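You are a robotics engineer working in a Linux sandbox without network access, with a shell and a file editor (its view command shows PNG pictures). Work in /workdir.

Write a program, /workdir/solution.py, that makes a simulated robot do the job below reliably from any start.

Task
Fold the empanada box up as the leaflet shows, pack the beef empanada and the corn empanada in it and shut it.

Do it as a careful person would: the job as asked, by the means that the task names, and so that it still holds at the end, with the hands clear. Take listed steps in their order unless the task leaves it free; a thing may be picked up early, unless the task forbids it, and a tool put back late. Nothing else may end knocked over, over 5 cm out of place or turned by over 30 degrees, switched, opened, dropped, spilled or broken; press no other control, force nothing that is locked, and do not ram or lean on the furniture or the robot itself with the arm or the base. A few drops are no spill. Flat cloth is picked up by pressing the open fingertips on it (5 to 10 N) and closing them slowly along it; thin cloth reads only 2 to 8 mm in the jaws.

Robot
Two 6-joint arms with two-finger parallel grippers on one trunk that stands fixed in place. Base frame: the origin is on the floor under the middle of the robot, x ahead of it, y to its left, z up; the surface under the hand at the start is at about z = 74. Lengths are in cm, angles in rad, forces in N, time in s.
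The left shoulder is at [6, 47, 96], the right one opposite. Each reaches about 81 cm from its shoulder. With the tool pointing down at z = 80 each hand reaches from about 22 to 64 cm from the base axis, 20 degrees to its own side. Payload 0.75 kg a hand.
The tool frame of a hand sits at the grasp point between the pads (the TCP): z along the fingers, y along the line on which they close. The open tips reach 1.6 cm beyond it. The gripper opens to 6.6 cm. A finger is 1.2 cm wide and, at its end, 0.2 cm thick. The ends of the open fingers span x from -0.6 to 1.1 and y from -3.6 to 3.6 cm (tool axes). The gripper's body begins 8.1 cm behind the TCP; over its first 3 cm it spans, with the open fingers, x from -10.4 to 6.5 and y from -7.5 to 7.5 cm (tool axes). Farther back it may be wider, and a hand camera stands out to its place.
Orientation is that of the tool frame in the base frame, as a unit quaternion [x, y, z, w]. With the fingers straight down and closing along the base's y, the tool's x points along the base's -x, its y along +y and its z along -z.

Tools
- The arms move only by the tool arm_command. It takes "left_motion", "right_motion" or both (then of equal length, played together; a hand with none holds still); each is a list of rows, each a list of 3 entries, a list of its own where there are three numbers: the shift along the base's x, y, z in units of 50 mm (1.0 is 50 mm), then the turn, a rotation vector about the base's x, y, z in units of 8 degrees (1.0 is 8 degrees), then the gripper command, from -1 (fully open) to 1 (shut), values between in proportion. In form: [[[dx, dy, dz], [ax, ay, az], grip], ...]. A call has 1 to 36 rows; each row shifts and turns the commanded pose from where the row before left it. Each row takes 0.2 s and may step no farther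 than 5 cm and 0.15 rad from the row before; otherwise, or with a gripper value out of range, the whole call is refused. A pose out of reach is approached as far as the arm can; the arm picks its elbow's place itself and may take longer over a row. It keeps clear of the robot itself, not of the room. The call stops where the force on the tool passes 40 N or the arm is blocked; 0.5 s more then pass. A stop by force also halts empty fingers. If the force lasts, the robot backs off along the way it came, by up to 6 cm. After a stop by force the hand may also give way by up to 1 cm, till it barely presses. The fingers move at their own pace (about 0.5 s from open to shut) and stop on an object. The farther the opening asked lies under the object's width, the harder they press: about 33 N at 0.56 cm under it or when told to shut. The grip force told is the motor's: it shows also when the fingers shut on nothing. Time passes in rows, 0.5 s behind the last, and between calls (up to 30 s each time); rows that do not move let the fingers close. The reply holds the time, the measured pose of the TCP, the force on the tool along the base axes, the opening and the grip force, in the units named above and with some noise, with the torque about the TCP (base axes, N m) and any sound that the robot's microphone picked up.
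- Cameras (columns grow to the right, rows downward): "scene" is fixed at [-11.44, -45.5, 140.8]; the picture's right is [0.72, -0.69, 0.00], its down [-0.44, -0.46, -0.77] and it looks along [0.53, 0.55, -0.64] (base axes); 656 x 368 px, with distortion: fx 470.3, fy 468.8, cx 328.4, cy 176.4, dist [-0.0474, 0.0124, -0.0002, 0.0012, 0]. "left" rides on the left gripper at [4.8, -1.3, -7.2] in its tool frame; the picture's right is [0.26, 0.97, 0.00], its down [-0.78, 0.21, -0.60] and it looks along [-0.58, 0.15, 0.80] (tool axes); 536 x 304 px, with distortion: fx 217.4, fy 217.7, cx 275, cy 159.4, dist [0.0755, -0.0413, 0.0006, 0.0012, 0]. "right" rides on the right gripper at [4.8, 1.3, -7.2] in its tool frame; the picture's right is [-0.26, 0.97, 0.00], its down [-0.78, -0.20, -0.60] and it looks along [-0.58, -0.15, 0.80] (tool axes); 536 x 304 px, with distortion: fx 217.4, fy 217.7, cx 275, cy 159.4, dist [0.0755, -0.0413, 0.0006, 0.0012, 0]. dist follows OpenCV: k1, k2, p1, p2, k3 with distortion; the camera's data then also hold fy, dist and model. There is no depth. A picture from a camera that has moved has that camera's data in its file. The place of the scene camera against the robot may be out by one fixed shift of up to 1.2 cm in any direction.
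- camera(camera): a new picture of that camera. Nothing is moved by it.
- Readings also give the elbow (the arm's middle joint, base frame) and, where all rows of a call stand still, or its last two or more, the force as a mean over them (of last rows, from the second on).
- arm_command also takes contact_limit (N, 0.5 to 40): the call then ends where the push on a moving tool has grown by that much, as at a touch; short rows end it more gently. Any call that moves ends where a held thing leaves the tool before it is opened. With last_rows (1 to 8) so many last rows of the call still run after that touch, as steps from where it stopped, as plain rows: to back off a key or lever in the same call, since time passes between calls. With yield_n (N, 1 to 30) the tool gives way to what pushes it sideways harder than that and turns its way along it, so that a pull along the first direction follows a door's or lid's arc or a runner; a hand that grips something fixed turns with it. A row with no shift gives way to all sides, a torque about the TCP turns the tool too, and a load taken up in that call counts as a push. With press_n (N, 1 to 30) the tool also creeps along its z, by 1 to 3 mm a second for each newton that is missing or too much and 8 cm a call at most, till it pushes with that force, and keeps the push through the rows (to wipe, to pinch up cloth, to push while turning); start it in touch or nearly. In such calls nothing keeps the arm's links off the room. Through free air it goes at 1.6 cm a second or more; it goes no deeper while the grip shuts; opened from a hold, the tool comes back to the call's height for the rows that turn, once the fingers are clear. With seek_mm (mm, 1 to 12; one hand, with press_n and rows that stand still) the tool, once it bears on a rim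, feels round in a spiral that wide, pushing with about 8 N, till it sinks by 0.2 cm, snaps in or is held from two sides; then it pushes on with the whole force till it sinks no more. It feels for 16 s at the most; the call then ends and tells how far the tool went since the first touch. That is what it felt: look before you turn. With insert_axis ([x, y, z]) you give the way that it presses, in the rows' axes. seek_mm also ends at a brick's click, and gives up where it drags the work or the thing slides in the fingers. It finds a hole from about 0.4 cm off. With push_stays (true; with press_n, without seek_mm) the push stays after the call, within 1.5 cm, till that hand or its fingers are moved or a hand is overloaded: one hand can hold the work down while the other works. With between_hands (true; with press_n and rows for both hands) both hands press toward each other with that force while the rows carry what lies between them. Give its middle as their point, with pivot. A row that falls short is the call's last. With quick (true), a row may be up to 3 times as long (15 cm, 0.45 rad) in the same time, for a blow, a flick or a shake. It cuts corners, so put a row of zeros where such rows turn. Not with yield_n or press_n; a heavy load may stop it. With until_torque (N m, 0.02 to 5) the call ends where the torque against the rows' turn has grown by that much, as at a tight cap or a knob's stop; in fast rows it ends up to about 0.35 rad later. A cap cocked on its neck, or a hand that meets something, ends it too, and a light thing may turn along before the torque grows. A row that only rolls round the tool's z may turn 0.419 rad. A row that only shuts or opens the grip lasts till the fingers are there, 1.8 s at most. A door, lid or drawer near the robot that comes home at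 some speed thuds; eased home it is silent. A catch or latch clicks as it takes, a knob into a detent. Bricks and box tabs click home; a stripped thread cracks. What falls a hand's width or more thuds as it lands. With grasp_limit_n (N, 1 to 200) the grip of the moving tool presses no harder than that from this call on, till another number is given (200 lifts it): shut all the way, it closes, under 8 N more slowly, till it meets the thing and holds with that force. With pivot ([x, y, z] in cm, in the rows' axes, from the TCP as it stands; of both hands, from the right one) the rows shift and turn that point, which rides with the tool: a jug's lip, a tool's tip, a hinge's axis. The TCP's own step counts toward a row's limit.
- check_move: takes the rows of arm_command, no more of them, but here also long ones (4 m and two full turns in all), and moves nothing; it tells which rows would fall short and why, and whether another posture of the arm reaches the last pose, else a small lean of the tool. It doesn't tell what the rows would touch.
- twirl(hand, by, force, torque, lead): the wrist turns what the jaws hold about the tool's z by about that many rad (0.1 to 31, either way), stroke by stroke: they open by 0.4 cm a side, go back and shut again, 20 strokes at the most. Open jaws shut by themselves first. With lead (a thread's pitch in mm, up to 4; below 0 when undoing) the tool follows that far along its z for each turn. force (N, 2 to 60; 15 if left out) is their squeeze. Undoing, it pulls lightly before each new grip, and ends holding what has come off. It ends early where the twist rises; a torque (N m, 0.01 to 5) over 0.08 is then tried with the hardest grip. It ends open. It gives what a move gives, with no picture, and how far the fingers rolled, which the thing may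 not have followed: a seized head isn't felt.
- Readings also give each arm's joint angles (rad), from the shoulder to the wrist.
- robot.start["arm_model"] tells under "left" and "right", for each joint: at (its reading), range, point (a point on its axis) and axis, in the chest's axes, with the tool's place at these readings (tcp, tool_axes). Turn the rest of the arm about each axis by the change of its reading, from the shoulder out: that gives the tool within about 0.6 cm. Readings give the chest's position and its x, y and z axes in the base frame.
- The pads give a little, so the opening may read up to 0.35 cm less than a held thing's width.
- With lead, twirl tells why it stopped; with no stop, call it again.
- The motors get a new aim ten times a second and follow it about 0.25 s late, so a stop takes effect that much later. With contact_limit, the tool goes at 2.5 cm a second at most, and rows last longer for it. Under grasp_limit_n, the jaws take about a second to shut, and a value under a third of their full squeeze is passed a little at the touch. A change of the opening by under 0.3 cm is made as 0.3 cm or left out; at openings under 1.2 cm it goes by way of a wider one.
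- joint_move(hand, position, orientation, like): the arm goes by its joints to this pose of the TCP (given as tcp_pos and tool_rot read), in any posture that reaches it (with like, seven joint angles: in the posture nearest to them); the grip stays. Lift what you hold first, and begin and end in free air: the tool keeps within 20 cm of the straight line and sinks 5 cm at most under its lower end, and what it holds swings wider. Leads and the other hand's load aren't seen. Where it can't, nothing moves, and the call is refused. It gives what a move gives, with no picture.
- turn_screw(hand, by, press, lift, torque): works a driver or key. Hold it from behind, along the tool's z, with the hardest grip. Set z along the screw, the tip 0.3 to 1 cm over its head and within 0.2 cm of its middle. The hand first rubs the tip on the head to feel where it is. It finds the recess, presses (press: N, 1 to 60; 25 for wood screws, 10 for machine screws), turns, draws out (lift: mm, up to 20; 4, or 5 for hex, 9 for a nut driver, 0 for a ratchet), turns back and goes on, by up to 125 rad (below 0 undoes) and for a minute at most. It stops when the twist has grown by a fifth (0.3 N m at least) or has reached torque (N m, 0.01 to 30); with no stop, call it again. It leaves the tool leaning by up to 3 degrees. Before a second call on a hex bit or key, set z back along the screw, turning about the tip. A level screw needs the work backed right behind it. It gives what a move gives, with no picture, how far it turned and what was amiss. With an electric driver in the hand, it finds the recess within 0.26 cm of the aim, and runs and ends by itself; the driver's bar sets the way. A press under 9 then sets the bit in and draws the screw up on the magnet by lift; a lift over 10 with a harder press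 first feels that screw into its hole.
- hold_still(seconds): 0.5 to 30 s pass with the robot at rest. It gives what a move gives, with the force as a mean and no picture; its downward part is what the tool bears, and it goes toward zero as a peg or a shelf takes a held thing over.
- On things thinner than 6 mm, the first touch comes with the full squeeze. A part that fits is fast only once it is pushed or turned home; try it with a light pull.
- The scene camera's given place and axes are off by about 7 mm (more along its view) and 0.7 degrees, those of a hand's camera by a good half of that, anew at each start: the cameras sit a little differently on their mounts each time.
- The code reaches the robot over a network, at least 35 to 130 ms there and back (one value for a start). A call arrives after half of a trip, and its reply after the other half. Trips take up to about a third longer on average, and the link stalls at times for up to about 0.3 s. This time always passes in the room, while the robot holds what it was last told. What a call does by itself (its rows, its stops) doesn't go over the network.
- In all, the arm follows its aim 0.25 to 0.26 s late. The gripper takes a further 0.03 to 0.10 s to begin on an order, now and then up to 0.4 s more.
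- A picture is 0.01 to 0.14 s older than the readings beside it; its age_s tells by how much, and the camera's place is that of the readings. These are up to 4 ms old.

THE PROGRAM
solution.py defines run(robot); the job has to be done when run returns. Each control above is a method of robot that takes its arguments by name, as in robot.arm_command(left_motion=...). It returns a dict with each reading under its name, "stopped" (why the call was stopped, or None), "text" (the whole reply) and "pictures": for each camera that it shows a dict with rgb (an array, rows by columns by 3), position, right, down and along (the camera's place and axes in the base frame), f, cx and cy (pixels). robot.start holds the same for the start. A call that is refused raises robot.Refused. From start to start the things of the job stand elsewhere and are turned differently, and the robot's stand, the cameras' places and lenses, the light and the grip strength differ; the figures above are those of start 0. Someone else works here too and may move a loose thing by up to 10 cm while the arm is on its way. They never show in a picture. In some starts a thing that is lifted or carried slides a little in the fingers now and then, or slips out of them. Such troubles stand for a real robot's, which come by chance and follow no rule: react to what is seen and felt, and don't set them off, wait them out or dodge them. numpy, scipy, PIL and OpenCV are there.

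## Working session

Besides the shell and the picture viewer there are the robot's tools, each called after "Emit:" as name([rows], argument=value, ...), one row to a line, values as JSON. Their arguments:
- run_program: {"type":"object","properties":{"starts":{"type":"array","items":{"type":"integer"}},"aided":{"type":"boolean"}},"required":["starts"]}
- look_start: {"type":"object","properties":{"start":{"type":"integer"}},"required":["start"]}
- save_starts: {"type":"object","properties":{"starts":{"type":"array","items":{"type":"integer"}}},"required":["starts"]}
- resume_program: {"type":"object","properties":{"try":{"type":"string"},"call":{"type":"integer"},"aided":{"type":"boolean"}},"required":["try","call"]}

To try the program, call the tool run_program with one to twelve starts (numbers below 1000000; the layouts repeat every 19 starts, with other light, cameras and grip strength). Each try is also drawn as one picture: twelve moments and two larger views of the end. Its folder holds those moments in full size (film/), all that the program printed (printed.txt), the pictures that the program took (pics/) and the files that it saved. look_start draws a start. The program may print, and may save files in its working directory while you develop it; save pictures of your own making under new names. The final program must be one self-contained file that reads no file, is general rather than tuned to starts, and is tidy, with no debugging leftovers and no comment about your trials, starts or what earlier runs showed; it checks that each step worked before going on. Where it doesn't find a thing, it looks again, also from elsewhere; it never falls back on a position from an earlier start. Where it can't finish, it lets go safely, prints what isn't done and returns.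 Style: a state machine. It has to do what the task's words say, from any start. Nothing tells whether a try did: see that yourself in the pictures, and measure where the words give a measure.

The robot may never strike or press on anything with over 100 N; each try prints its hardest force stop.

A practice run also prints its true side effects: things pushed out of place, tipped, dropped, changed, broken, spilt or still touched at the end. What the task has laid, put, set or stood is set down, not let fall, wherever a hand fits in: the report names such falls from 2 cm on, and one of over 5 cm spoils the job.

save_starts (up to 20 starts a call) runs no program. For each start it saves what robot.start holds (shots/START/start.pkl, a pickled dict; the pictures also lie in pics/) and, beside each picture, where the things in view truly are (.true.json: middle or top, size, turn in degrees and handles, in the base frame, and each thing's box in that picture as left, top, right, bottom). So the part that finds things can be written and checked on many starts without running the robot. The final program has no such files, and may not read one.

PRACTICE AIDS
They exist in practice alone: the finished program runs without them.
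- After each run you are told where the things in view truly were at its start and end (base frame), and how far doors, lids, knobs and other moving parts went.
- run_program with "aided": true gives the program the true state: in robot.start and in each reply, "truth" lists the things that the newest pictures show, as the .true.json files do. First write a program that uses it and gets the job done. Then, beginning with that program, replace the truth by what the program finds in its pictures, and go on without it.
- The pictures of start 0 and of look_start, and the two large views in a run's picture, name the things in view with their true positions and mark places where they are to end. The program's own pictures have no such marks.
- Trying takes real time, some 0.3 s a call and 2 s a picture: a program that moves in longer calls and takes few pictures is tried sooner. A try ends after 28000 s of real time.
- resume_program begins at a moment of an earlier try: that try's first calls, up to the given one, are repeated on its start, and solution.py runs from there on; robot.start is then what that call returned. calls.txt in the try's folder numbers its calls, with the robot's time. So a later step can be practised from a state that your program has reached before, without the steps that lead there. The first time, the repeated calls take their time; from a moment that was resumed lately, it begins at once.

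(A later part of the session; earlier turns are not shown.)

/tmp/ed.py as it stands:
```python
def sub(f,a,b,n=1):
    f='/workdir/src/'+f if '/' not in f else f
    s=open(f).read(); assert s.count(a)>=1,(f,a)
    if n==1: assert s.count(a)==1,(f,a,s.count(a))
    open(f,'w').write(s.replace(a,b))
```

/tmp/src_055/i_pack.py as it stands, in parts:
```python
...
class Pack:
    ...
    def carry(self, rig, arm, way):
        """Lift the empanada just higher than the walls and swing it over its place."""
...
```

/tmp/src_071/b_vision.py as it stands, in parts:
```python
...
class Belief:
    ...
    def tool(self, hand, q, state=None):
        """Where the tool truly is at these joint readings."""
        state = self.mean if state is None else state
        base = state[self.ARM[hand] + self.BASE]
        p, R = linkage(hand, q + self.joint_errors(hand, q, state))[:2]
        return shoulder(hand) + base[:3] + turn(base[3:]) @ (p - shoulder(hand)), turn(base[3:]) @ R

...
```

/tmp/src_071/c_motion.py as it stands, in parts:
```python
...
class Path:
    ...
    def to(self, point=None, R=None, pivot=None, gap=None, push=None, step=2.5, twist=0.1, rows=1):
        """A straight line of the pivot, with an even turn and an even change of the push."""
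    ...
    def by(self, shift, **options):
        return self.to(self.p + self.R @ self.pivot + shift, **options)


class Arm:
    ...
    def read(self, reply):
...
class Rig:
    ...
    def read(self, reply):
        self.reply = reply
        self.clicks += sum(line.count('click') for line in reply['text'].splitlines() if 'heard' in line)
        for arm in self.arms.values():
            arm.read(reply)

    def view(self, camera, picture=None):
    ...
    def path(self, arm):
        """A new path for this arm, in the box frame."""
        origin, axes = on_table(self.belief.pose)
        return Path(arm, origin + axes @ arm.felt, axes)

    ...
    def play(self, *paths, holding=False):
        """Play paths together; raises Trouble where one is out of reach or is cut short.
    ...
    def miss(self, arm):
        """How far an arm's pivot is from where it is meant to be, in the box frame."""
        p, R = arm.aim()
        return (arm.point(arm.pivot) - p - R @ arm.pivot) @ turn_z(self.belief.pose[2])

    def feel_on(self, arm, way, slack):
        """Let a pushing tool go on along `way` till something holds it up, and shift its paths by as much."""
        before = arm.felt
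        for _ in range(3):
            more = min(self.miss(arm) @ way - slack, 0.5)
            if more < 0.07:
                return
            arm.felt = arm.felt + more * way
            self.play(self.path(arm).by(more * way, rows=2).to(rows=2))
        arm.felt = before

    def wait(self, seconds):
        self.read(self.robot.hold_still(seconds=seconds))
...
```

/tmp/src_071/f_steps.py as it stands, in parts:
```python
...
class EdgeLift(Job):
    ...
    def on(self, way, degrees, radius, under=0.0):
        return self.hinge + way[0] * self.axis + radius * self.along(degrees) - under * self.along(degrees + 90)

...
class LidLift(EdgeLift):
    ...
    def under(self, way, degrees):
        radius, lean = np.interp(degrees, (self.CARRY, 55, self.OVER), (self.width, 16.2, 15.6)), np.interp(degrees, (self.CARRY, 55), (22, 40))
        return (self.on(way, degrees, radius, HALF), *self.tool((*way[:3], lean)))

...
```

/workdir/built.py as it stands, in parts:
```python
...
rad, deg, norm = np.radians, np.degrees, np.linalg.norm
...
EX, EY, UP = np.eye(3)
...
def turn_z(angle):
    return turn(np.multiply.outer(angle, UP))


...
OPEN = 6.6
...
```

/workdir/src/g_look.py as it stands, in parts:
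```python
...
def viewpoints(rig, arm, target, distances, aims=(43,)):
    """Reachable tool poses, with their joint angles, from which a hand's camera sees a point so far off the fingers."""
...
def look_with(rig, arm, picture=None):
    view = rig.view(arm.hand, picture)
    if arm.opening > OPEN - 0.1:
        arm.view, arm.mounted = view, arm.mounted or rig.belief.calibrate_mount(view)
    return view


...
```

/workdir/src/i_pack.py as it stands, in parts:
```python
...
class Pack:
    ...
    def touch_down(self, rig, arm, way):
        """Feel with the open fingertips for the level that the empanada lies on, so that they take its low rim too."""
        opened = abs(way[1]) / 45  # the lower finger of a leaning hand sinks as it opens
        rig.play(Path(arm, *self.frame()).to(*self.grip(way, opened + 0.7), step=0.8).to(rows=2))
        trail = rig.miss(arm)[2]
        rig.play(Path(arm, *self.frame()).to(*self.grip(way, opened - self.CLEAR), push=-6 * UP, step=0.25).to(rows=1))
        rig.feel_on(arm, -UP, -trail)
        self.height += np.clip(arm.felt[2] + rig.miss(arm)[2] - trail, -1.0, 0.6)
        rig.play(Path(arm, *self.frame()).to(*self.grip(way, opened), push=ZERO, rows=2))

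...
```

Emit:
resume_program(try="071_start11", call=539, aided=true)

```text
start 11: the program ran to its end; ended at 1810 s after 23 calls; force stops 0; side effects: none; picture: runs/073_start11/film.png
truly, at the start (base frame, cm): empanada box middle [34.3, 28.8, 74.1], turned 170.0 degrees; beef empanada middle [36.3, -13.6, 76.1], turned 6.0 degrees; empanada box inside top [34.2, 28.6, 74.3], turned 170.0 degrees; corn empanada middle [36.1, -23.6, 76.1], turned -9.0 degrees; empanada box left side middle [44.5, 27.0, 74.1], turned to 0.0 degrees (shut 90.0, open 0.0); empanada box left front ear middle [46.2, 37.0, 74.1], turned to -0.0 degrees (shut 90.0, open 0.0); empanada box front wall middle [36.0, 38.6, 74.1], turned to -0.0 degrees (shut 90.0, open 0.0); empanada box wall top middle [36.4, 41.1, 74.1], turned to -0.0 degrees (shut 90.0, open 0.0); empanada box inner wall middle [36.8, 43.6, 74.1], turned to 0.0 degrees (shut 90.0, open 0.0); empanada box leaflet middle [65.1, 33.3, 87.3], turned -88.0 degrees; empanada box left back ear middle [42.8, 17.3, 74.1], turned to 0.0 degrees (shut 90.0, open 0.0); empanada box back wall middle [32.6, 19.0, 74.1], turned to -0.0 degrees (shut 90.0, open 0.0); empanada box lid flap middle [29.4, 0.9, 74.1], turned to 0.0 degrees (shut 90.0, open 0.0); empanada box right side middle [24.0, 30.5, 74.1], turned to 0.0 degrees (shut 90.0, open 0.0); empanada box right front ear middle [25.8, 40.6, 74.1], turned to -0.0 degrees (shut 90.0, open 0.0); serving board middle [36.2, -18.6, 74.4], turned -1.0 degrees
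truly, at the end (base frame, cm): empanada box middle [36.0, 9.9, 74.1], turned 3.0 degrees; beef empanada middle [33.0, 10.2, 75.6], turned 91.0 degrees; empanada box inside top [36.0, 10.1, 74.3], turned 3.0 degrees; corn empanada middle [39.3, 10.8, 75.6], turned -89.0 degrees; empanada box lid flap middle [35.3, 22.1, 92.9], turned to 32.9 degrees (shut 90.0, open 0.0); empanada box wall top middle [36.4, 2.6, 78.7], turned to 80.7 degrees (shut 90.0, open 0.0); empanada box right lid wing middle [42.9, 20.7, 84.7], turned to 96.6 degrees (shut 90.0, open 0.0); empanada box left lid wing middle [27.9, 19.9, 84.7], turned to 96.6 degrees (shut 90.0, open 0.0); empanada box lid middle [35.3, 21.9, 84.2], turned to 41.0 degrees (shut 90.0, open 0.0); empanada box inner wall middle [36.4, 3.0, 76.5], turned to 98.3 degrees (shut 90.0, open 0.0); empanada box front wall middle [36.4, 2.2, 76.4], turned to 89.4 degrees (shut 90.0, open 0.0); empanada box right front ear middle [41.7, 2.9, 76.5], turned to 89.6 degrees (shut 90.0, open 0.0); empanada box left front ear middle [31.1, 2.3, 76.4], turned to 89.6 degrees (shut 90.0, open 0.0); empanada box right side middle [44.2, 10.4, 76.4], turned to 88.7 degrees (shut 90.0, open 0.0); empanada box left side middle [27.8, 9.5, 76.4], turned to 89.7 degrees (shut 90.0, open 0.0); empanada box right back ear middle [41.2, 17.6, 76.5], turned to 89.5 degrees (shut 90.0, open 0.0)
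truly, parts that move: empanada box left side turns from 90 (shut) to 0 (open) degrees: 0 at the start, 0 to 138.6 on the way, 89.7 at the end; empanada box left front ear turns from 90 (shut) to 0 (open) degrees: -0 at the start, -5.8 to 122.7 on the way, 89.6 at the end; empanada box front wall turns from 90 (shut) to 0 (open) degrees: -0 at the start, -0.1 to 90.6 on the way, 89.4 at the end; empanada box wall top turns from 90 (shut) to 0 (open) degrees: -0 at the start, -0.4 to 107.7 on the way, 80.7 at the end; empanada box inner wall turns from 90 (shut) to 0 (open) degrees: 0 at the start, 0 to 107.7 on the way, 98.3 at the end; empanada box left back ear turns from 90 (shut) to 0 (open) degrees: 0 at the start, -6.5 to 150 on the way, 89.5 at the end; empanada box back wall turns from 90 (shut) to 0 (open) degrees: -0 at the start, -2 to 88.1 on the way, 41.1 at the end; empanada box lid flap turns from 90 (shut) to 0 (open) degrees: 0 at the start, -12.5 to 98.9 on the way, 32.9 at the end
('071_start11', 539)
```

```bash
cd /workdir; for r in 072_start18 073_start11; do echo "## $r"; grep -vE " fit " runs/$r/log.txt | cut -c1-175; done
```

```text
## 072_start18
584 JUMP left [-0.007, -0.006, -0.006, 0.012, 0.004, -0.017]
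585 JUMP right [-0.009, -0.007, -0.004, -0.002, 0.016, -0.006]
== 586 pack t=1814 wall=2644 cpu=2
  589 pastries [([33.0, -26.8], 78), ([42.5, -30.1], 63)] true [([32.7, -26.9, 76.1], 78.0), ([42.2, -30.1, 76.1], 63.0)]
JOB Pack empanada 1.00 right (22, 0, 1, -1, 1) hold None at [35.2, 9.0],-4 cpu0
  591 pastries [([33.2, -26.9], 77), ([42.1, -31.0], 69)] true [([32.7, -26.9, 76.1], 78.0), ([42.2, -30.1, 76.1], 63.0)]
592 take |r e[-0.08,0.04,-0.02] 0.4 F[0,-0,1] | 34.9,9.3,-4 F=89 T=82 I=98 B=40 L=43 Fl=33 Ef+=90 Ef-=90 Eb-=90 W+=96 W-=97
594 touch_down |r e[-0.05,0.05,-0.11] 0.3 F[0,-2,2] | 34.9,9.3,-4 
595 touch_down |r e[-0.28,0.37,-0.44] 0.9 F[1,-1,1] | 34.9,9.3,-4 
596 feel_on |r e[-0.38,-0.23,-0.4] 0.9 F[-0,1,3] | 34.9,9.3,-4 
597 feel_on |r e[-0.4,-0.21,-0.21] 0.9 F[-2,-3,8] | 34.9,9.3,-4 
598 feel_on |r e[-0.36,-0.21,-0.13] 0.8 F[-6,-5,14] | 34.9,9.3,-4 
599 touch_down |r e[-0.21,0.37,-0.07] 0.6 F[0,-1,-4] | 34.9,9.3,-4 
600 take |r e[-0.07,0.28,0.17] 0.4 F[0,0,1] o3.06/4 | 34.9,9.3,-4 
601 STOP at key 4 stopped in row 5 (right hand): the held thing left the tool; the commanded pose is now the measured one 34.9,9.3,-4 
601 take |r e[-0,0,0] 0.0 F[1,-2,-2] o1.08/0 | 34.9,9.3,-4  stopped in row 5 (right hand): the held thing left the tool; the commanded pose is now the measured one TROUBLE sto
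!! pack: Trouble stopped in row 5 (right hand): the held thing left the tool; the commanded pose is now the measured one @ pack do run take play play play
602 let_go |r e[-0.07,-0.01,-0.2] 0.1 F[0,1,-4] o3.03/0 | 34.9,9.3,-4 
603 JUMP right [-0.007, -0.004, 0.011, 0.004, -0.007, -0.014]
== 605 pack t=1849 wall=2685 cpu=2
606 JUMP left [0.002, 0.005, -0.006, -0.002, 0.002, 0.003]
610 INSPECT err[0.2, -0.1],0.4  | 34.9,9.3,-4 S+=89 S-=90 Eb+=89 cpu1
  613 pastries [] true [([33.9, -25.9, 76.1], 75.0), ([42.2, -30.1, 76.1], 63.0)]
  615 pastries [([34.1, -26.0], 76), ([42.2, -30.2], 63)] true [([33.9, -25.9, 76.1], 75.0), ([42.2, -30.1, 76.1], 63.0)]
JOB Pack empanada 1.00 right (22, 0, 1, -1, 1) hold None at [35.1, 9.2],-4 cpu0
  617 pastries [([34.5, -26.0], 75), ([42.1, -31.1], 71)] true [([33.9, -25.9, 76.1], 75.0), ([42.2, -30.1, 76.1], 63.0)]
618 take |r e[-0.19,0.01,-0.16] 0.3 F[0,-1,3] | 34.9,9.3,-4 
620 touch_down |r e[-0.16,0.01,-0.07] 0.3 F[1,-2,0] | 34.9,9.3,-4 
621 touch_down |r e[-0.43,0.31,-0.46] 0.9 F[-1,0,1] | 34.9,9.3,-4 
622 feel_on |r e[-0.49,-0.38,-0.43] 1.0 F[-0,-1,3] | 34.9,9.3,-4 
623 feel_on |r e[-0.42,-0.35,-0.13] 0.9 F[-7,-7,17] | 34.9,9.3,-4 
624 touch_down |r e[-0.33,0.35,-0.06] 0.5 F[-2,-0,-4] | 34.9,9.3,-4 
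625 take |r e[-0.04,0.21,0.08] 0.1 F[1,-1,-1] o4.2/4 | 34.9,9.3,-4 
626 take |r e[0.12,0.24,-0.06] 0.6 F[-0,1,-4] o4.2/4 | 34.9,9.3,-4 
627 swing |r e[-0.1,-0.05,0.05] 0.3 F[-4,-9,-0] o4.2/4 | 34.9,9.3,-4 
629 CHECK_BOX err[0.0, -0.2],0.5  | 34.9,9.3,-4  cpu0
630 set_down |r e[-0.11,-0.05,-0.13] 0.3 F[-1,-3,0] o4.2/4 | 34.9,9.3,-4 
631 set_down |r e[-0.16,0.1,-0.1] 0.2 F[1,2,1] o5.4/0 | 34.9,9.3,-4 
632 set_down |r e[-0.01,0.16,0.17] 0.2 F[-1,1,-2] | 34.9,9.3,-4 
== 632 pack t=1908 wall=2750 cpu=5
  634 pastries [([32.0, 10.1], 87)] true [([31.7, 10.1, 75.6], 86.0), ([42.2, -30.1, 76.1], 63.0)]
635 JUMP right [-0.002, 0.008, -0.02, -0.005, 0.017, -0.006]
  638 pastries [([42.6, -30.0], 64)] true [([31.7, 10.1, 75.6], 86.0), ([42.2, -30.1, 76.1], 63.0)]
JOB Pack empanada 1.00 right (32, 0, -1, 1, 1) hold None at [34.9, 9.1],-3 cpu0
  640 pastries [([42.2, -30.2], 63)] true [([31.7, 10.1, 75.6], 86.0), ([42.2, -30.1, 76.1], 63.0)]
641 take |r e[-0.02,0.16,-0.04] 0.3 F[-1,-1,3] | 34.9,9.3,-4 
643 touch_down |r e[0.06,0.17,-0.02] 0.2 F[0,-1,1] | 34.9,9.3,-4 
644 touch_down |r e[-0.16,0.15,-0.36] 0.6 F[-1,1,3] | 34.9,9.3,-4 
645 feel_on |r e[-0.26,-0.13,-0.39] 0.8 F[-2,-2,2] | 34.9,9.3,-4 
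646 feel_on |r e[-0.17,-0.09,-0.03] 0.6 F[-6,-6,13] | 34.9,9.3,-4 
647 touch_down |r e[0.07,0.2,0.09] 0.3 F[-0,0,-3] | 34.9,9.3,-4 
648 take |r e[0.18,0.03,0.27] 0.5 F[0,-1,1] o4.17/4 | 34.9,9.3,-4 
649 take |r e[-0.02,0.23,-0.08] 0.5 F[-0,1,-5] o4.17/4 | 34.9,9.3,-4 
650 swing |r e[-0.03,0.05,0.2] 0.2 F[-4,-7,-0] o4.17/4 | 34.9,9.3,-4 
651 CHECK_BOX err[0.0, -0.3],0.2  | 34.9,9.3,-4  cpu0
652 set_down |r e[0.02,0.08,0.16] 0.1 F[-3,-6,1] o4.17/4 | 34.9,9.3,-4 
653 set_down |r e[0.1,0.25,0.25] 0.7 F[0,-1,1] o5.37/0 | 35.1,9.2,-3 
654 set_down |r e[-0.03,0.2,0.2] 0.4 F[1,2,-3] | 35.1,9.2,-3 
== 654 pack t=1952 wall=2801 cpu=5
655 JUMP right [-0.002, -0.021, 0.032, 0.002, -0.016, -0.006]
  658 pastries [([32.0, 9.8], 87), ([38.2, 9.6], 82)] true [([31.9, 10.0, 75.6], 87.0), ([38.5, 9.9, 75.6], 80.0)]
== 658 shut t=1955 wall=2804 cpu=5
END shut t=1955 wall=2804 cpu=5
## 073_start11
539 JUMP left [-0.004, 0.001, -0.009, 0.004, -0.007, -0.008]
540 JUMP right [-0.0, -0.014, 0.023, 0.005, -0.02, -0.01]
== 541 pack t=1763 wall=2451 cpu=2
  543 pastries [([32.3, 10.7], 94)] true [([32.6, 10.4, 75.6], 89.0), ([36.1, -23.6, 76.1], -9.0)]
  545 pastries [([35.9, -23.3], -12)] true [([32.6, 10.4, 75.6], 89.0), ([36.1, -23.6, 76.1], -9.0)]
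JOB Pack empanada 0.71 right (-32, 0, 1, 1, -1) hold None at [35.3, 10.1],1 cpu0
  548 pastries [([35.4, -23.4], -9)] true [([32.6, 10.4, 75.6], 89.0), ([36.1, -23.6, 76.1], -9.0)]
549 take |r e[-0.23,0.02,0.07] 0.5 F[0,1,2] | 35.4,10.1,2 F=89 T=81 I=98 B=42 L=41 Fl=33 Ef+=90 Ef-=90 Eb-=90 W+=97 W-=97
551 touch_down |r e[-0.2,-0.01,0.07] 0.4 F[-4,-3,2] | 35.4,10.1,2 
552 touch_down |r e[-0.05,0.08,0.06] 0.0 F[-4,-5,12] | 35.4,10.1,2 
553 touch_down |r e[-0.09,0.06,0.17] 0.2 F[1,0,-3] | 35.4,10.1,2 
554 take |r e[0.01,0.12,0.35] 0.4 F[-0,0,0] o4.17/4 | 35.4,10.1,2 
555 take |r e[-0.16,-0.03,0.07] 0.4 F[2,1,-4] o4.17/4 | 35.4,10.1,2 
556 swing |r e[-0.09,-0.01,-0.07] 0.3 F[-5,-8,-0] o4.17/4 | 35.4,10.1,2 S+=89 S-=90
557 CHECK_BOX err[-0.4, 0.3],-0.5  | 35.4,10.1,2 Eb+=90 cpu0
558 set_down |r e[0.15,0.15,0.34] 0.4 F[-5,-8,4] o4.17/4 | 35.4,10.1,2 
559 set_down |r e[0.12,0.17,0.12] 0.3 F[-4,-7,2] o5.35/0 | 36.0,9.9,3 B=41
560 set_down |r e[0.17,0.21,0.4] 0.5 F[3,3,-3] | 36.0,9.9,3 
== 560 pack t=1808 wall=2512 cpu=3
  562 pastries [([32.2, 10.7], 87), ([38.6, 11.0], -90)] true [([33.0, 10.2, 75.6], 91.0), ([39.3, 10.8, 75.6], -89.0)]
== 562 shut t=1810 wall=2514 cpu=3
END shut t=1810 wall=2514 cpu=3
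```

```bash
cd /workdir && cat > /tmp/e2.py <<'E'
import sys; sys.path.insert(0,'/tmp')
from ed import sub
sub('c_motion.py',"""        before = arm.felt
        for _ in range(3):
            more = min(self.miss(arm) @ way - slack, 0.5)
            if more < 0.07:
                return
            arm.felt = arm.felt + more * way
            self.play(self.path(arm).by(more * way, rows=2).to(rows=2))
        arm.felt = before
""","""        before = arm.felt
        for _ in range(steps):
            more = min(self.miss(arm) @ way - slack, 0.5)
            if more < 0.07:
                return
            arm.felt = arm.felt + more * way
            self.play(self.path(arm).by(more * way, rows=2).to(rows=2))
        if self.miss(arm) @ way - slack > 0.07:
            arm.felt = before
""")
sub('c_motion.py',"def feel_on(self, arm, way, slack):","def feel_on(self, arm, way, slack, steps=3):")
sub('i_pack.py',"rig.feel_on(arm, -UP, -trail)","rig.feel_on(arm, -UP, -trail, steps=6)")
sub('i_pack.py',"- trail, -1.0, 0.6)","- trail, -1.8, 0.6)")
sub('i_pack.py',"opened + 0.7)","opened + 0.9)")
E
python3 /tmp/e2.py; cat build.py; python3 build.py; awk 'length>120{print FILENAME":"FNR": "length}' src/*.py | wc -l; awk 'length>120{print FILENAME":"FNR": "$0}' src/*.py
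cat > /tmp/unused.py <<'E'
import ast,collections,re,builtins
src=open('/workdir/built.py').read(); t=ast.parse(src)
words=collections.Counter(re.findall(r'[A-Za-z_]\w*',src))
defs=set()
for n in ast.walk(t):
    if isinstance(n,(ast.FunctionDef,ast.ClassDef)): defs.add(n.name)
    if isinstance(n,ast.Name) and isinstance(n.ctx,ast.Store) and n.id.isupper(): defs.add(n.id)
    if isinstance(n,ast.Attribute) and isinstance(n.ctx,ast.Store): defs.add(n.attr)
    if isinstance(n,(ast.Import,ast.ImportFrom)): defs|={a.asname or a.name for a in n.names}
print('once:',sorted(d for d in defs if words[d]<2))
loads={n.attr for n in ast.walk(t) if isinstance(n,ast.Attribute) and isinstance(n.ctx,ast.Load)}
print('attr never read:',{n.attr for n in ast.walk(t) if isinstance(n,ast.Attribute) and isinstance(n.ctx,ast.Store)}-loads)
for f in ast.walk(t):
    if isinstance(f,ast.FunctionDef):
        st={n.id for n in ast.walk(f) if isinstance(n,ast.Name) and isinstance(n.ctx,ast.Store)}
        ld={n.id for n in ast.walk(f) if isinstance(n,ast.Name) and isinstance(n.ctx,ast.Load)}
        if st-ld-{'_'}: print(f.name,f.lineno,st-ld-{'_'})
allst={n.id for n in ast.walk(t) if isinstance(n,ast.Name) and isinstance(n.ctx,ast.Store)}|defs|{a.arg for n in ast.walk(t) if isinstance(n,ast.arguments) for a in n.args+n.kwonlyargs+[x for x in (n.vararg,n.kwarg) if x]}|{n.name for n in ast.walk(t) if isinstance(n,ast.ExceptHandler)}|set(dir(builtins))
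print('undefined:',{n.id for n in ast.walk(t) if isinstance(n,ast.Name)}-allst)
E
python3 /tmp/unused.py; sed -n 1,30p built.py
```

```text
import glob,re
DOC='''"""Folds the empanada box as its leaflet shows, packs both empanadas in it and shuts it.

A model of the blank is fitted to the pictures, which also tells the arms' and cameras' errors. For each fold one hand
holds the box while the other works, and the box is moved to where both can reach. After each step the hinges are
looked at, and the step is repeated if it has not come right. `Packer`, at the end, is the state machine.
"""
'''
text=DOC+''.join(open(f).read().rstrip('\n')+'\n' for f in sorted(glob.glob('/workdir/src/[a-y]_*.py')))
open('/workdir/built.py','w').write(text); compile(text,'built.py','exec'); print(len(text.splitlines()),'lines; long:',[i+1 for i,l in enumerate(text.splitlines()) if len(l)>125])
2698 lines; long: [295, 1239, 1588, 1592, 1776]
15
src/b_vision.py:53:         self.wood = np.maximum(golden * above(self.light, self.dark - 0.4, 0.2), (1 - bright) * pinkish * above(warm, 0.1, 0.1))
src/c_motion.py:160:                         cv2.circle(mask, pixel.round().astype(int).tolist(), int(view.focal[0] * radius / distance), 1, -1)
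src/d_room.py:11: FINGER_HULL = vec([-0.08, 0, 1.67], [0.91, 0, 1.67], [0.91, 0.2, 1.67], [-1.8, 0, -5.6], [2.35, 1.7, -3.2], [-1.8, 5, -5.6],
src/e_plan.py:77:                      for closing in (np.cross(turn_z(rad(skew)) @ EY, UP), -np.cross(turn_z(rad(skew)) @ EY, UP), UP, -UP)],
src/f_steps.py:88:                          .to(self.at(way, self.width + 0.9, 0.5), step=1.0), rig.path(holder).to(push=self.press, rows=4))
src/f_steps.py:129:         return tool_keys([(self.at(way, self.width + 1, 0), R, pivot, OPEN), (self.on(way, self.CARRY, self.width), R, pivot, OPEN),
src/f_steps.py:427:         super().__init__(((clear + 1.5, 9, 36, 0), (clear, 1.2, 42, 0), (12.2, 0.9, 42, 0), *self.RAISE), [(-7.6, 3.8, 40)])
src/f_steps.py:451:         super().__init__(((clear, 9, 35), *self.STROKE, self.LOWER, self.HOME), [(-8.0, 2.2, 40), self.READY, self.TUCKED])
src/f_steps.py:478:         radius, lean = np.interp(degrees, (self.CARRY, 55, self.OVER), (self.width, 16.2, 15.6)), np.interp(degrees, (self.CARRY, 55), (22, 40))
src/f_steps.py:482:         stops = [(self.at(way, self.width + 1, 0), *self.tool(way)), *(self.under(way, a) for a in (10, 21, 32, 55, 80, self.OVER))]
src/f_steps.py:666:                 push = vec(0, np.interp(slope, (160, 190), (3.5, 1.5)), -np.interp(slope, (160, 185, 200, 246), (0, 3, 7, 3)))
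src/g_look.py:6:     axes = [c + step * np.arange(-int(span / step), int(span / step) + 1) for c, span, step in zip(centre, spans, steps)]
src/g_look.py:300:     p, R, q = (np.concatenate(part) for part in zip(*(viewpoints(rig, arm, spot, (27, 34)) for spot in (middle, nearer))))
src/g_look.py:322:     views = [rig.view('scene', pictures['scene'])] + [look_with(rig, arm, pictures[arm.hand]) for arm in rig.arms.values()]
src/j_main.py:37:             'flap': 'fold the flap', 'back': 'raise the back wall', 'pack': 'pack the empanadas', 'shut': 'shut the box'}
once: []
attr never read: set()
locate_table 1857 {'count'}
undefined: set()
"""Folds the empanada box as its leaflet shows, packs both empanadas in it and shuts it.

A model of the blank is fitted to the pictures, which also tells the arms' and cameras' errors. For each fold one hand
holds the box while the other works, and the box is moved to where both can reach. After each step the hinges are
looked at, and the step is repeated if it has not come right. `Packer`, at the end, is the state machine.
"""
import copy
import re
from collections import Counter, defaultdict

import cv2
import numpy as np
from scipy.sparse import coo_matrix
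from scipy.sparse.csgraph import dijkstra
from scipy.spatial import cKDTree
from scipy.spatial.distance import cdist
from scipy.spatial.transform import Rotation

# ---------------------------------------------------------------- geometry (cm, rad, N)

TABLE = 74.0
rad, deg, norm = np.radians, np.degrees, np.linalg.norm


def vec(*values):
    return np.array(values[0] if len(values) == 1 else values, float)


EX, EY, UP = np.eye(3)
ZERO = np.zeros(3)
```

```bash
cd /workdir && p(){ echo "--- $1 $2"; sed -n "$2p" src/$1; }; p b_vision.py 51,54; p c_motion.py 156,161; p d_room.py 10,13; p e_plan.py 73,79; p f_steps.py 425,428; p f_steps.py 450,452; p f_steps.py 476,484; p f_steps.py 664,668; p g_look.py 4,8; p g_look.py 299,301; p g_look.py 320,324; sed -n '/^def locate_table/,/^def /p' src/g_look.py | grep -n count; grep -n -i -E "#.*(run |trial|start [0-9]|earlier|debug|todo)" built.py | head
```

```text
--- b_vision.py 51,54
        self.pastry = cv2.morphologyEx(food.astype(np.uint8), cv2.MORPH_OPEN, np.ones((3, 3)))
        self.features[cv2.morphologyEx(self.pastry, cv2.MORPH_OPEN, np.ones((15, 15))) > 0] = 0
        self.wood = np.maximum(golden * above(self.light, self.dark - 0.4, 0.2), (1 - bright) * pinkish * above(warm, 0.1, 0.1))

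--- c_motion.py 156,161
            else:
                pixels, depth = view.project(hand_balls(p, axes, arm.opening), R, t)
                for pixel, distance, radius in zip(pixels, depth, RADII):
                    if distance > 2 * radius:
                        cv2.circle(mask, pixel.round().astype(int).tolist(), int(view.focal[0] * radius / distance), 1, -1)
        view.blank_out(mask)
--- d_room.py 10,13
                 [4.2, 0, -9, 2.4], [0, 0, -14.5, 3.8], [0, 0, -19.5, 3.6])
FINGER_HULL = vec([-0.08, 0, 1.67], [0.91, 0, 1.67], [0.91, 0.2, 1.67], [-1.8, 0, -5.6], [2.35, 1.7, -3.2], [-1.8, 5, -5.6],
                  [1.6, 5, -4.4])
RADII = np.concatenate([FINGER_BALLS[:, 3].repeat(2), BODY_BALLS[:, 3]])
--- e_plan.py 73,79
def holds_from_behind(standing):
    """Ways to press the shut fingertips on the floor, reaching in between the back ears."""
    return clear_of([Hold(vec(x, y, 2 * HALF), tool_axes(leaning(turn_z(rad(skew)) @ -EY, lean), closing), lean, 0)
                     for x in (-2, 0, 2) for y in (2, 3.5, 5) for skew in range(-45, 46, 15) for lean in (20, 31, 40)
                     for closing in (np.cross(turn_z(rad(skew)) @ EY, UP), -np.cross(turn_z(rad(skew)) @ EY, UP), UP, -UP)],
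                    standing)

--- f_steps.py 425,428
    def __init__(self, angles):
        clear = standing_points(angles)[:, 1].max() + 2
        super().__init__(((clear + 1.5, 9, 36, 0), (clear, 1.2, 42, 0), (12.2, 0.9, 42, 0), *self.RAISE), [(-7.6, 3.8, 40)])

--- f_steps.py 450,452
        clear = max(standing_points(angles)[:, 1].max() + 3, 15)
        super().__init__(((clear, 9, 35), *self.STROKE, self.LOWER, self.HOME), [(-8.0, 2.2, 40), self.READY, self.TUCKED])

--- f_steps.py 476,484

    def under(self, way, degrees):
        radius, lean = np.interp(degrees, (self.CARRY, 55, self.OVER), (self.width, 16.2, 15.6)), np.interp(degrees, (self.CARRY, 55), (22, 40))
        return (self.on(way, degrees, radius, HALF), *self.tool((*way[:3], lean)))

    def keys(self, way):
        stops = [(self.at(way, self.width + 1, 0), *self.tool(way)), *(self.under(way, a) for a in (10, 21, 32, 55, 80, self.OVER))]
        R, pivot = stops[-1][1:]
        stops += [(self.on(way, 36, 15.8, HALF) - back * R[:, 2], R, pivot) for back in (0, 6)]
--- f_steps.py 664,668
            for slope in slopes:
                point, R, pivot, gap = self.curl(way, slope)
                push = vec(0, np.interp(slope, (160, 190), (3.5, 1.5)), -np.interp(slope, (160, 185, 200, 246), (0, 3, 7, 3)))
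                path.to(point, R, pivot, gap, push, rows=3)
            rig.play(path)
--- g_look.py 4,8

def pose_grid(centre, spans, steps):
    axes = [c + step * np.arange(-int(span / step), int(span / step) + 1) for c, span, step in zip(centre, spans, steps)]
    return np.stack(np.meshgrid(*axes, indexing='ij'), -1)

--- g_look.py 299,301
    nearer = middle + 9 * axes[:, 1] * np.sign((shoulder(arm.hand) - middle) @ axes[:, 1])
    p, R, q = (np.concatenate(part) for part in zip(*(viewpoints(rig, arm, spot, (27, 34)) for spot in (middle, nearer))))
    views, tried, weights = [], [arm.q], vec(1, 1, 1, 1.5, 1.5, 0.6)
--- g_look.py 320,324
    """Find the table, the box, the board and the leaflet, and learn the arms' and cameras' errors."""
    pictures = rig.robot.start['pictures']
    views = [rig.view('scene', pictures['scene'])] + [look_with(rig, arm, pictures[arm.hand]) for arm in rig.arms.values()]
    for arm in rig.arms.values():
        rig.jump(arm, inverse(arm.hand, *parked(arm.hand)))
10:    count, labels, stats, _ = cv2.connectedComponentsWithStats(green)
```

```bash
cd /workdir && cat > /tmp/e3.py <<'E'
import sys; sys.path.insert(0,'/tmp')
from ed import sub
sub('b_vision.py',"self.dark - 0.4, 0.2), (1 - bright)","self.dark - 0.4, 0.2),\n                               (1 - bright)")
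sub('c_motion.py',"""                        cv2.circle(mask, pixel.round().astype(int).tolist(), int(view.focal[0] * radius / distance), 1, -1)
""","""                        size = int(view.focal[0] * radius / distance)
                        cv2.circle(mask, pixel.round().astype(int).tolist(), size, 1, -1)
""")
sub('d_room.py',"""[2.35, 1.7, -3.2], [-1.8, 5, -5.6],
                  [1.6, 5, -4.4])""","""[2.35, 1.7, -3.2],
                  [-1.8, 5, -5.6], [1.6, 5, -4.4])""")
sub('e_plan.py',"""                     for closing in (np.cross(turn_z(rad(skew)) @ EY, UP), -np.cross(turn_z(rad(skew)) @ EY, UP), UP, -UP)],
                    standing)""","""                     for closing in (turn_z(rad(skew)) @ EX, turn_z(rad(skew)) @ -EX, UP, -UP)], standing)""")
sub('f_steps.py',"step=1.0), rig.path(holder).to(push=self.press, rows=4))\n            path =","step=1.0),\n                         rig.path(holder).to(push=self.press, rows=4))\n            path =")
sub('f_steps.py',"0), R, pivot, OPEN), (self.on(way, self.CARRY, self.width), R, pivot, OPEN),","0), R, pivot, OPEN),\n                          (self.on(way, self.CARRY, self.width), R, pivot, OPEN),")
sub('f_steps.py',"*self.RAISE), [(-7.6, 3.8, 40)])","*self.RAISE),\n                         [(-7.6, 3.8, 40)])")
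sub('f_steps.py',"self.LOWER, self.HOME), [(-8.0, 2.2, 40)","self.LOWER, self.HOME),\n                         [(-8.0, 2.2, 40)")
sub('f_steps.py',"""        radius, lean = np.interp(degrees, (self.CARRY, 55, self.OVER), (self.width, 16.2, 15.6)), np.interp(degrees, (self.CARRY, 55), (22, 40))
""","""        radius = np.interp(degrees, (self.CARRY, 55, self.OVER), (self.width, 16.2, 15.6))
        lean = np.interp(degrees, (self.CARRY, 55), (22, 40))
""")
sub('f_steps.py',"*self.tool(way)), *(self.under(way, a) for a in (10, 21, 32, 55, 80, self.OVER))]","*self.tool(way)),\n                 *(self.under(way, degrees) for degrees in (10, 21, 32, 55, 80, self.OVER))]")
sub('f_steps.py',"(3.5, 1.5)), -np.interp(slope, (160, 185","(3.5, 1.5)),\n                           -np.interp(slope, (160, 185")
sub('g_look.py',"int(span / step) + 1) for c, span, step","int(span / step) + 1)\n            for c, span, step")
sub('g_look.py',"""    p, R, q = (np.concatenate(part) for part in zip(*(viewpoints(rig, arm, spot, (27, 34)) for spot in (middle, nearer))))
""","""    p, R, q = map(np.concatenate, zip(*(viewpoints(rig, arm, spot, (27, 34)) for spot in (middle, nearer))))
""")
sub('g_look.py',"""    views = [rig.view('scene', pictures['scene'])] + [look_with(rig, arm, pictures[arm.hand]) for arm in rig.arms.values()]
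""","""    views = [rig.view('scene', pictures['scene'])]
    views += [look_with(rig, arm, pictures[arm.hand]) for arm in rig.arms.values()]
""")
sub('g_look.py',"count, labels, stats, _ = cv2.connectedComponentsWithStats(green)","_, labels, stats, _ = cv2.connectedComponentsWithStats(green)")
sub('j_main.py',"""'back': 'raise the back wall', 'pack': 'pack the empanadas', 'shut': 'shut the box'}""","""'back': 'raise the back wall', 'pack': 'pack the empanadas',
            'shut': 'shut the box'}""")
E
python3 /tmp/e3.py && python3 build.py && python3 /tmp/unused.py && python3 -c "
import numpy as np;print(np.cross([0,1,0],[0,0,1]))" && grep -nE "open\(|pickle|imwrite|print\(|truth" built.py | cut -c1-140; timeout 280 python3 mock.py 1 2>&1 | tail -2 | cut -c1-250
cp built.py solution.py
```

```text
2709 lines; long: []
once: []
attr never read: set()
undefined: set()
[1 0 0]
2519:                print(f'{self.state}: {trouble}')
2524:                    print('Not done:', ', '.join(self.WORK[state] for state in left))
2529:        print('The box is folded, packed and shut.')
1 done 1363s 585c 125p cpu96 M Sil0.7 M Sil0.6 M Fol0.8 M Fol0.8 Eal1.0 Eal1.0 Eal0.9 M Eal1.0 M Lil1.0 M Tol0.1 Frl0.4 Wir0.9 Wir1.0 M Wir1.0 Wir1.0 M Fll1.0 M Bal0.8 Par1.0 Par1.0 M Shl0.8
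```

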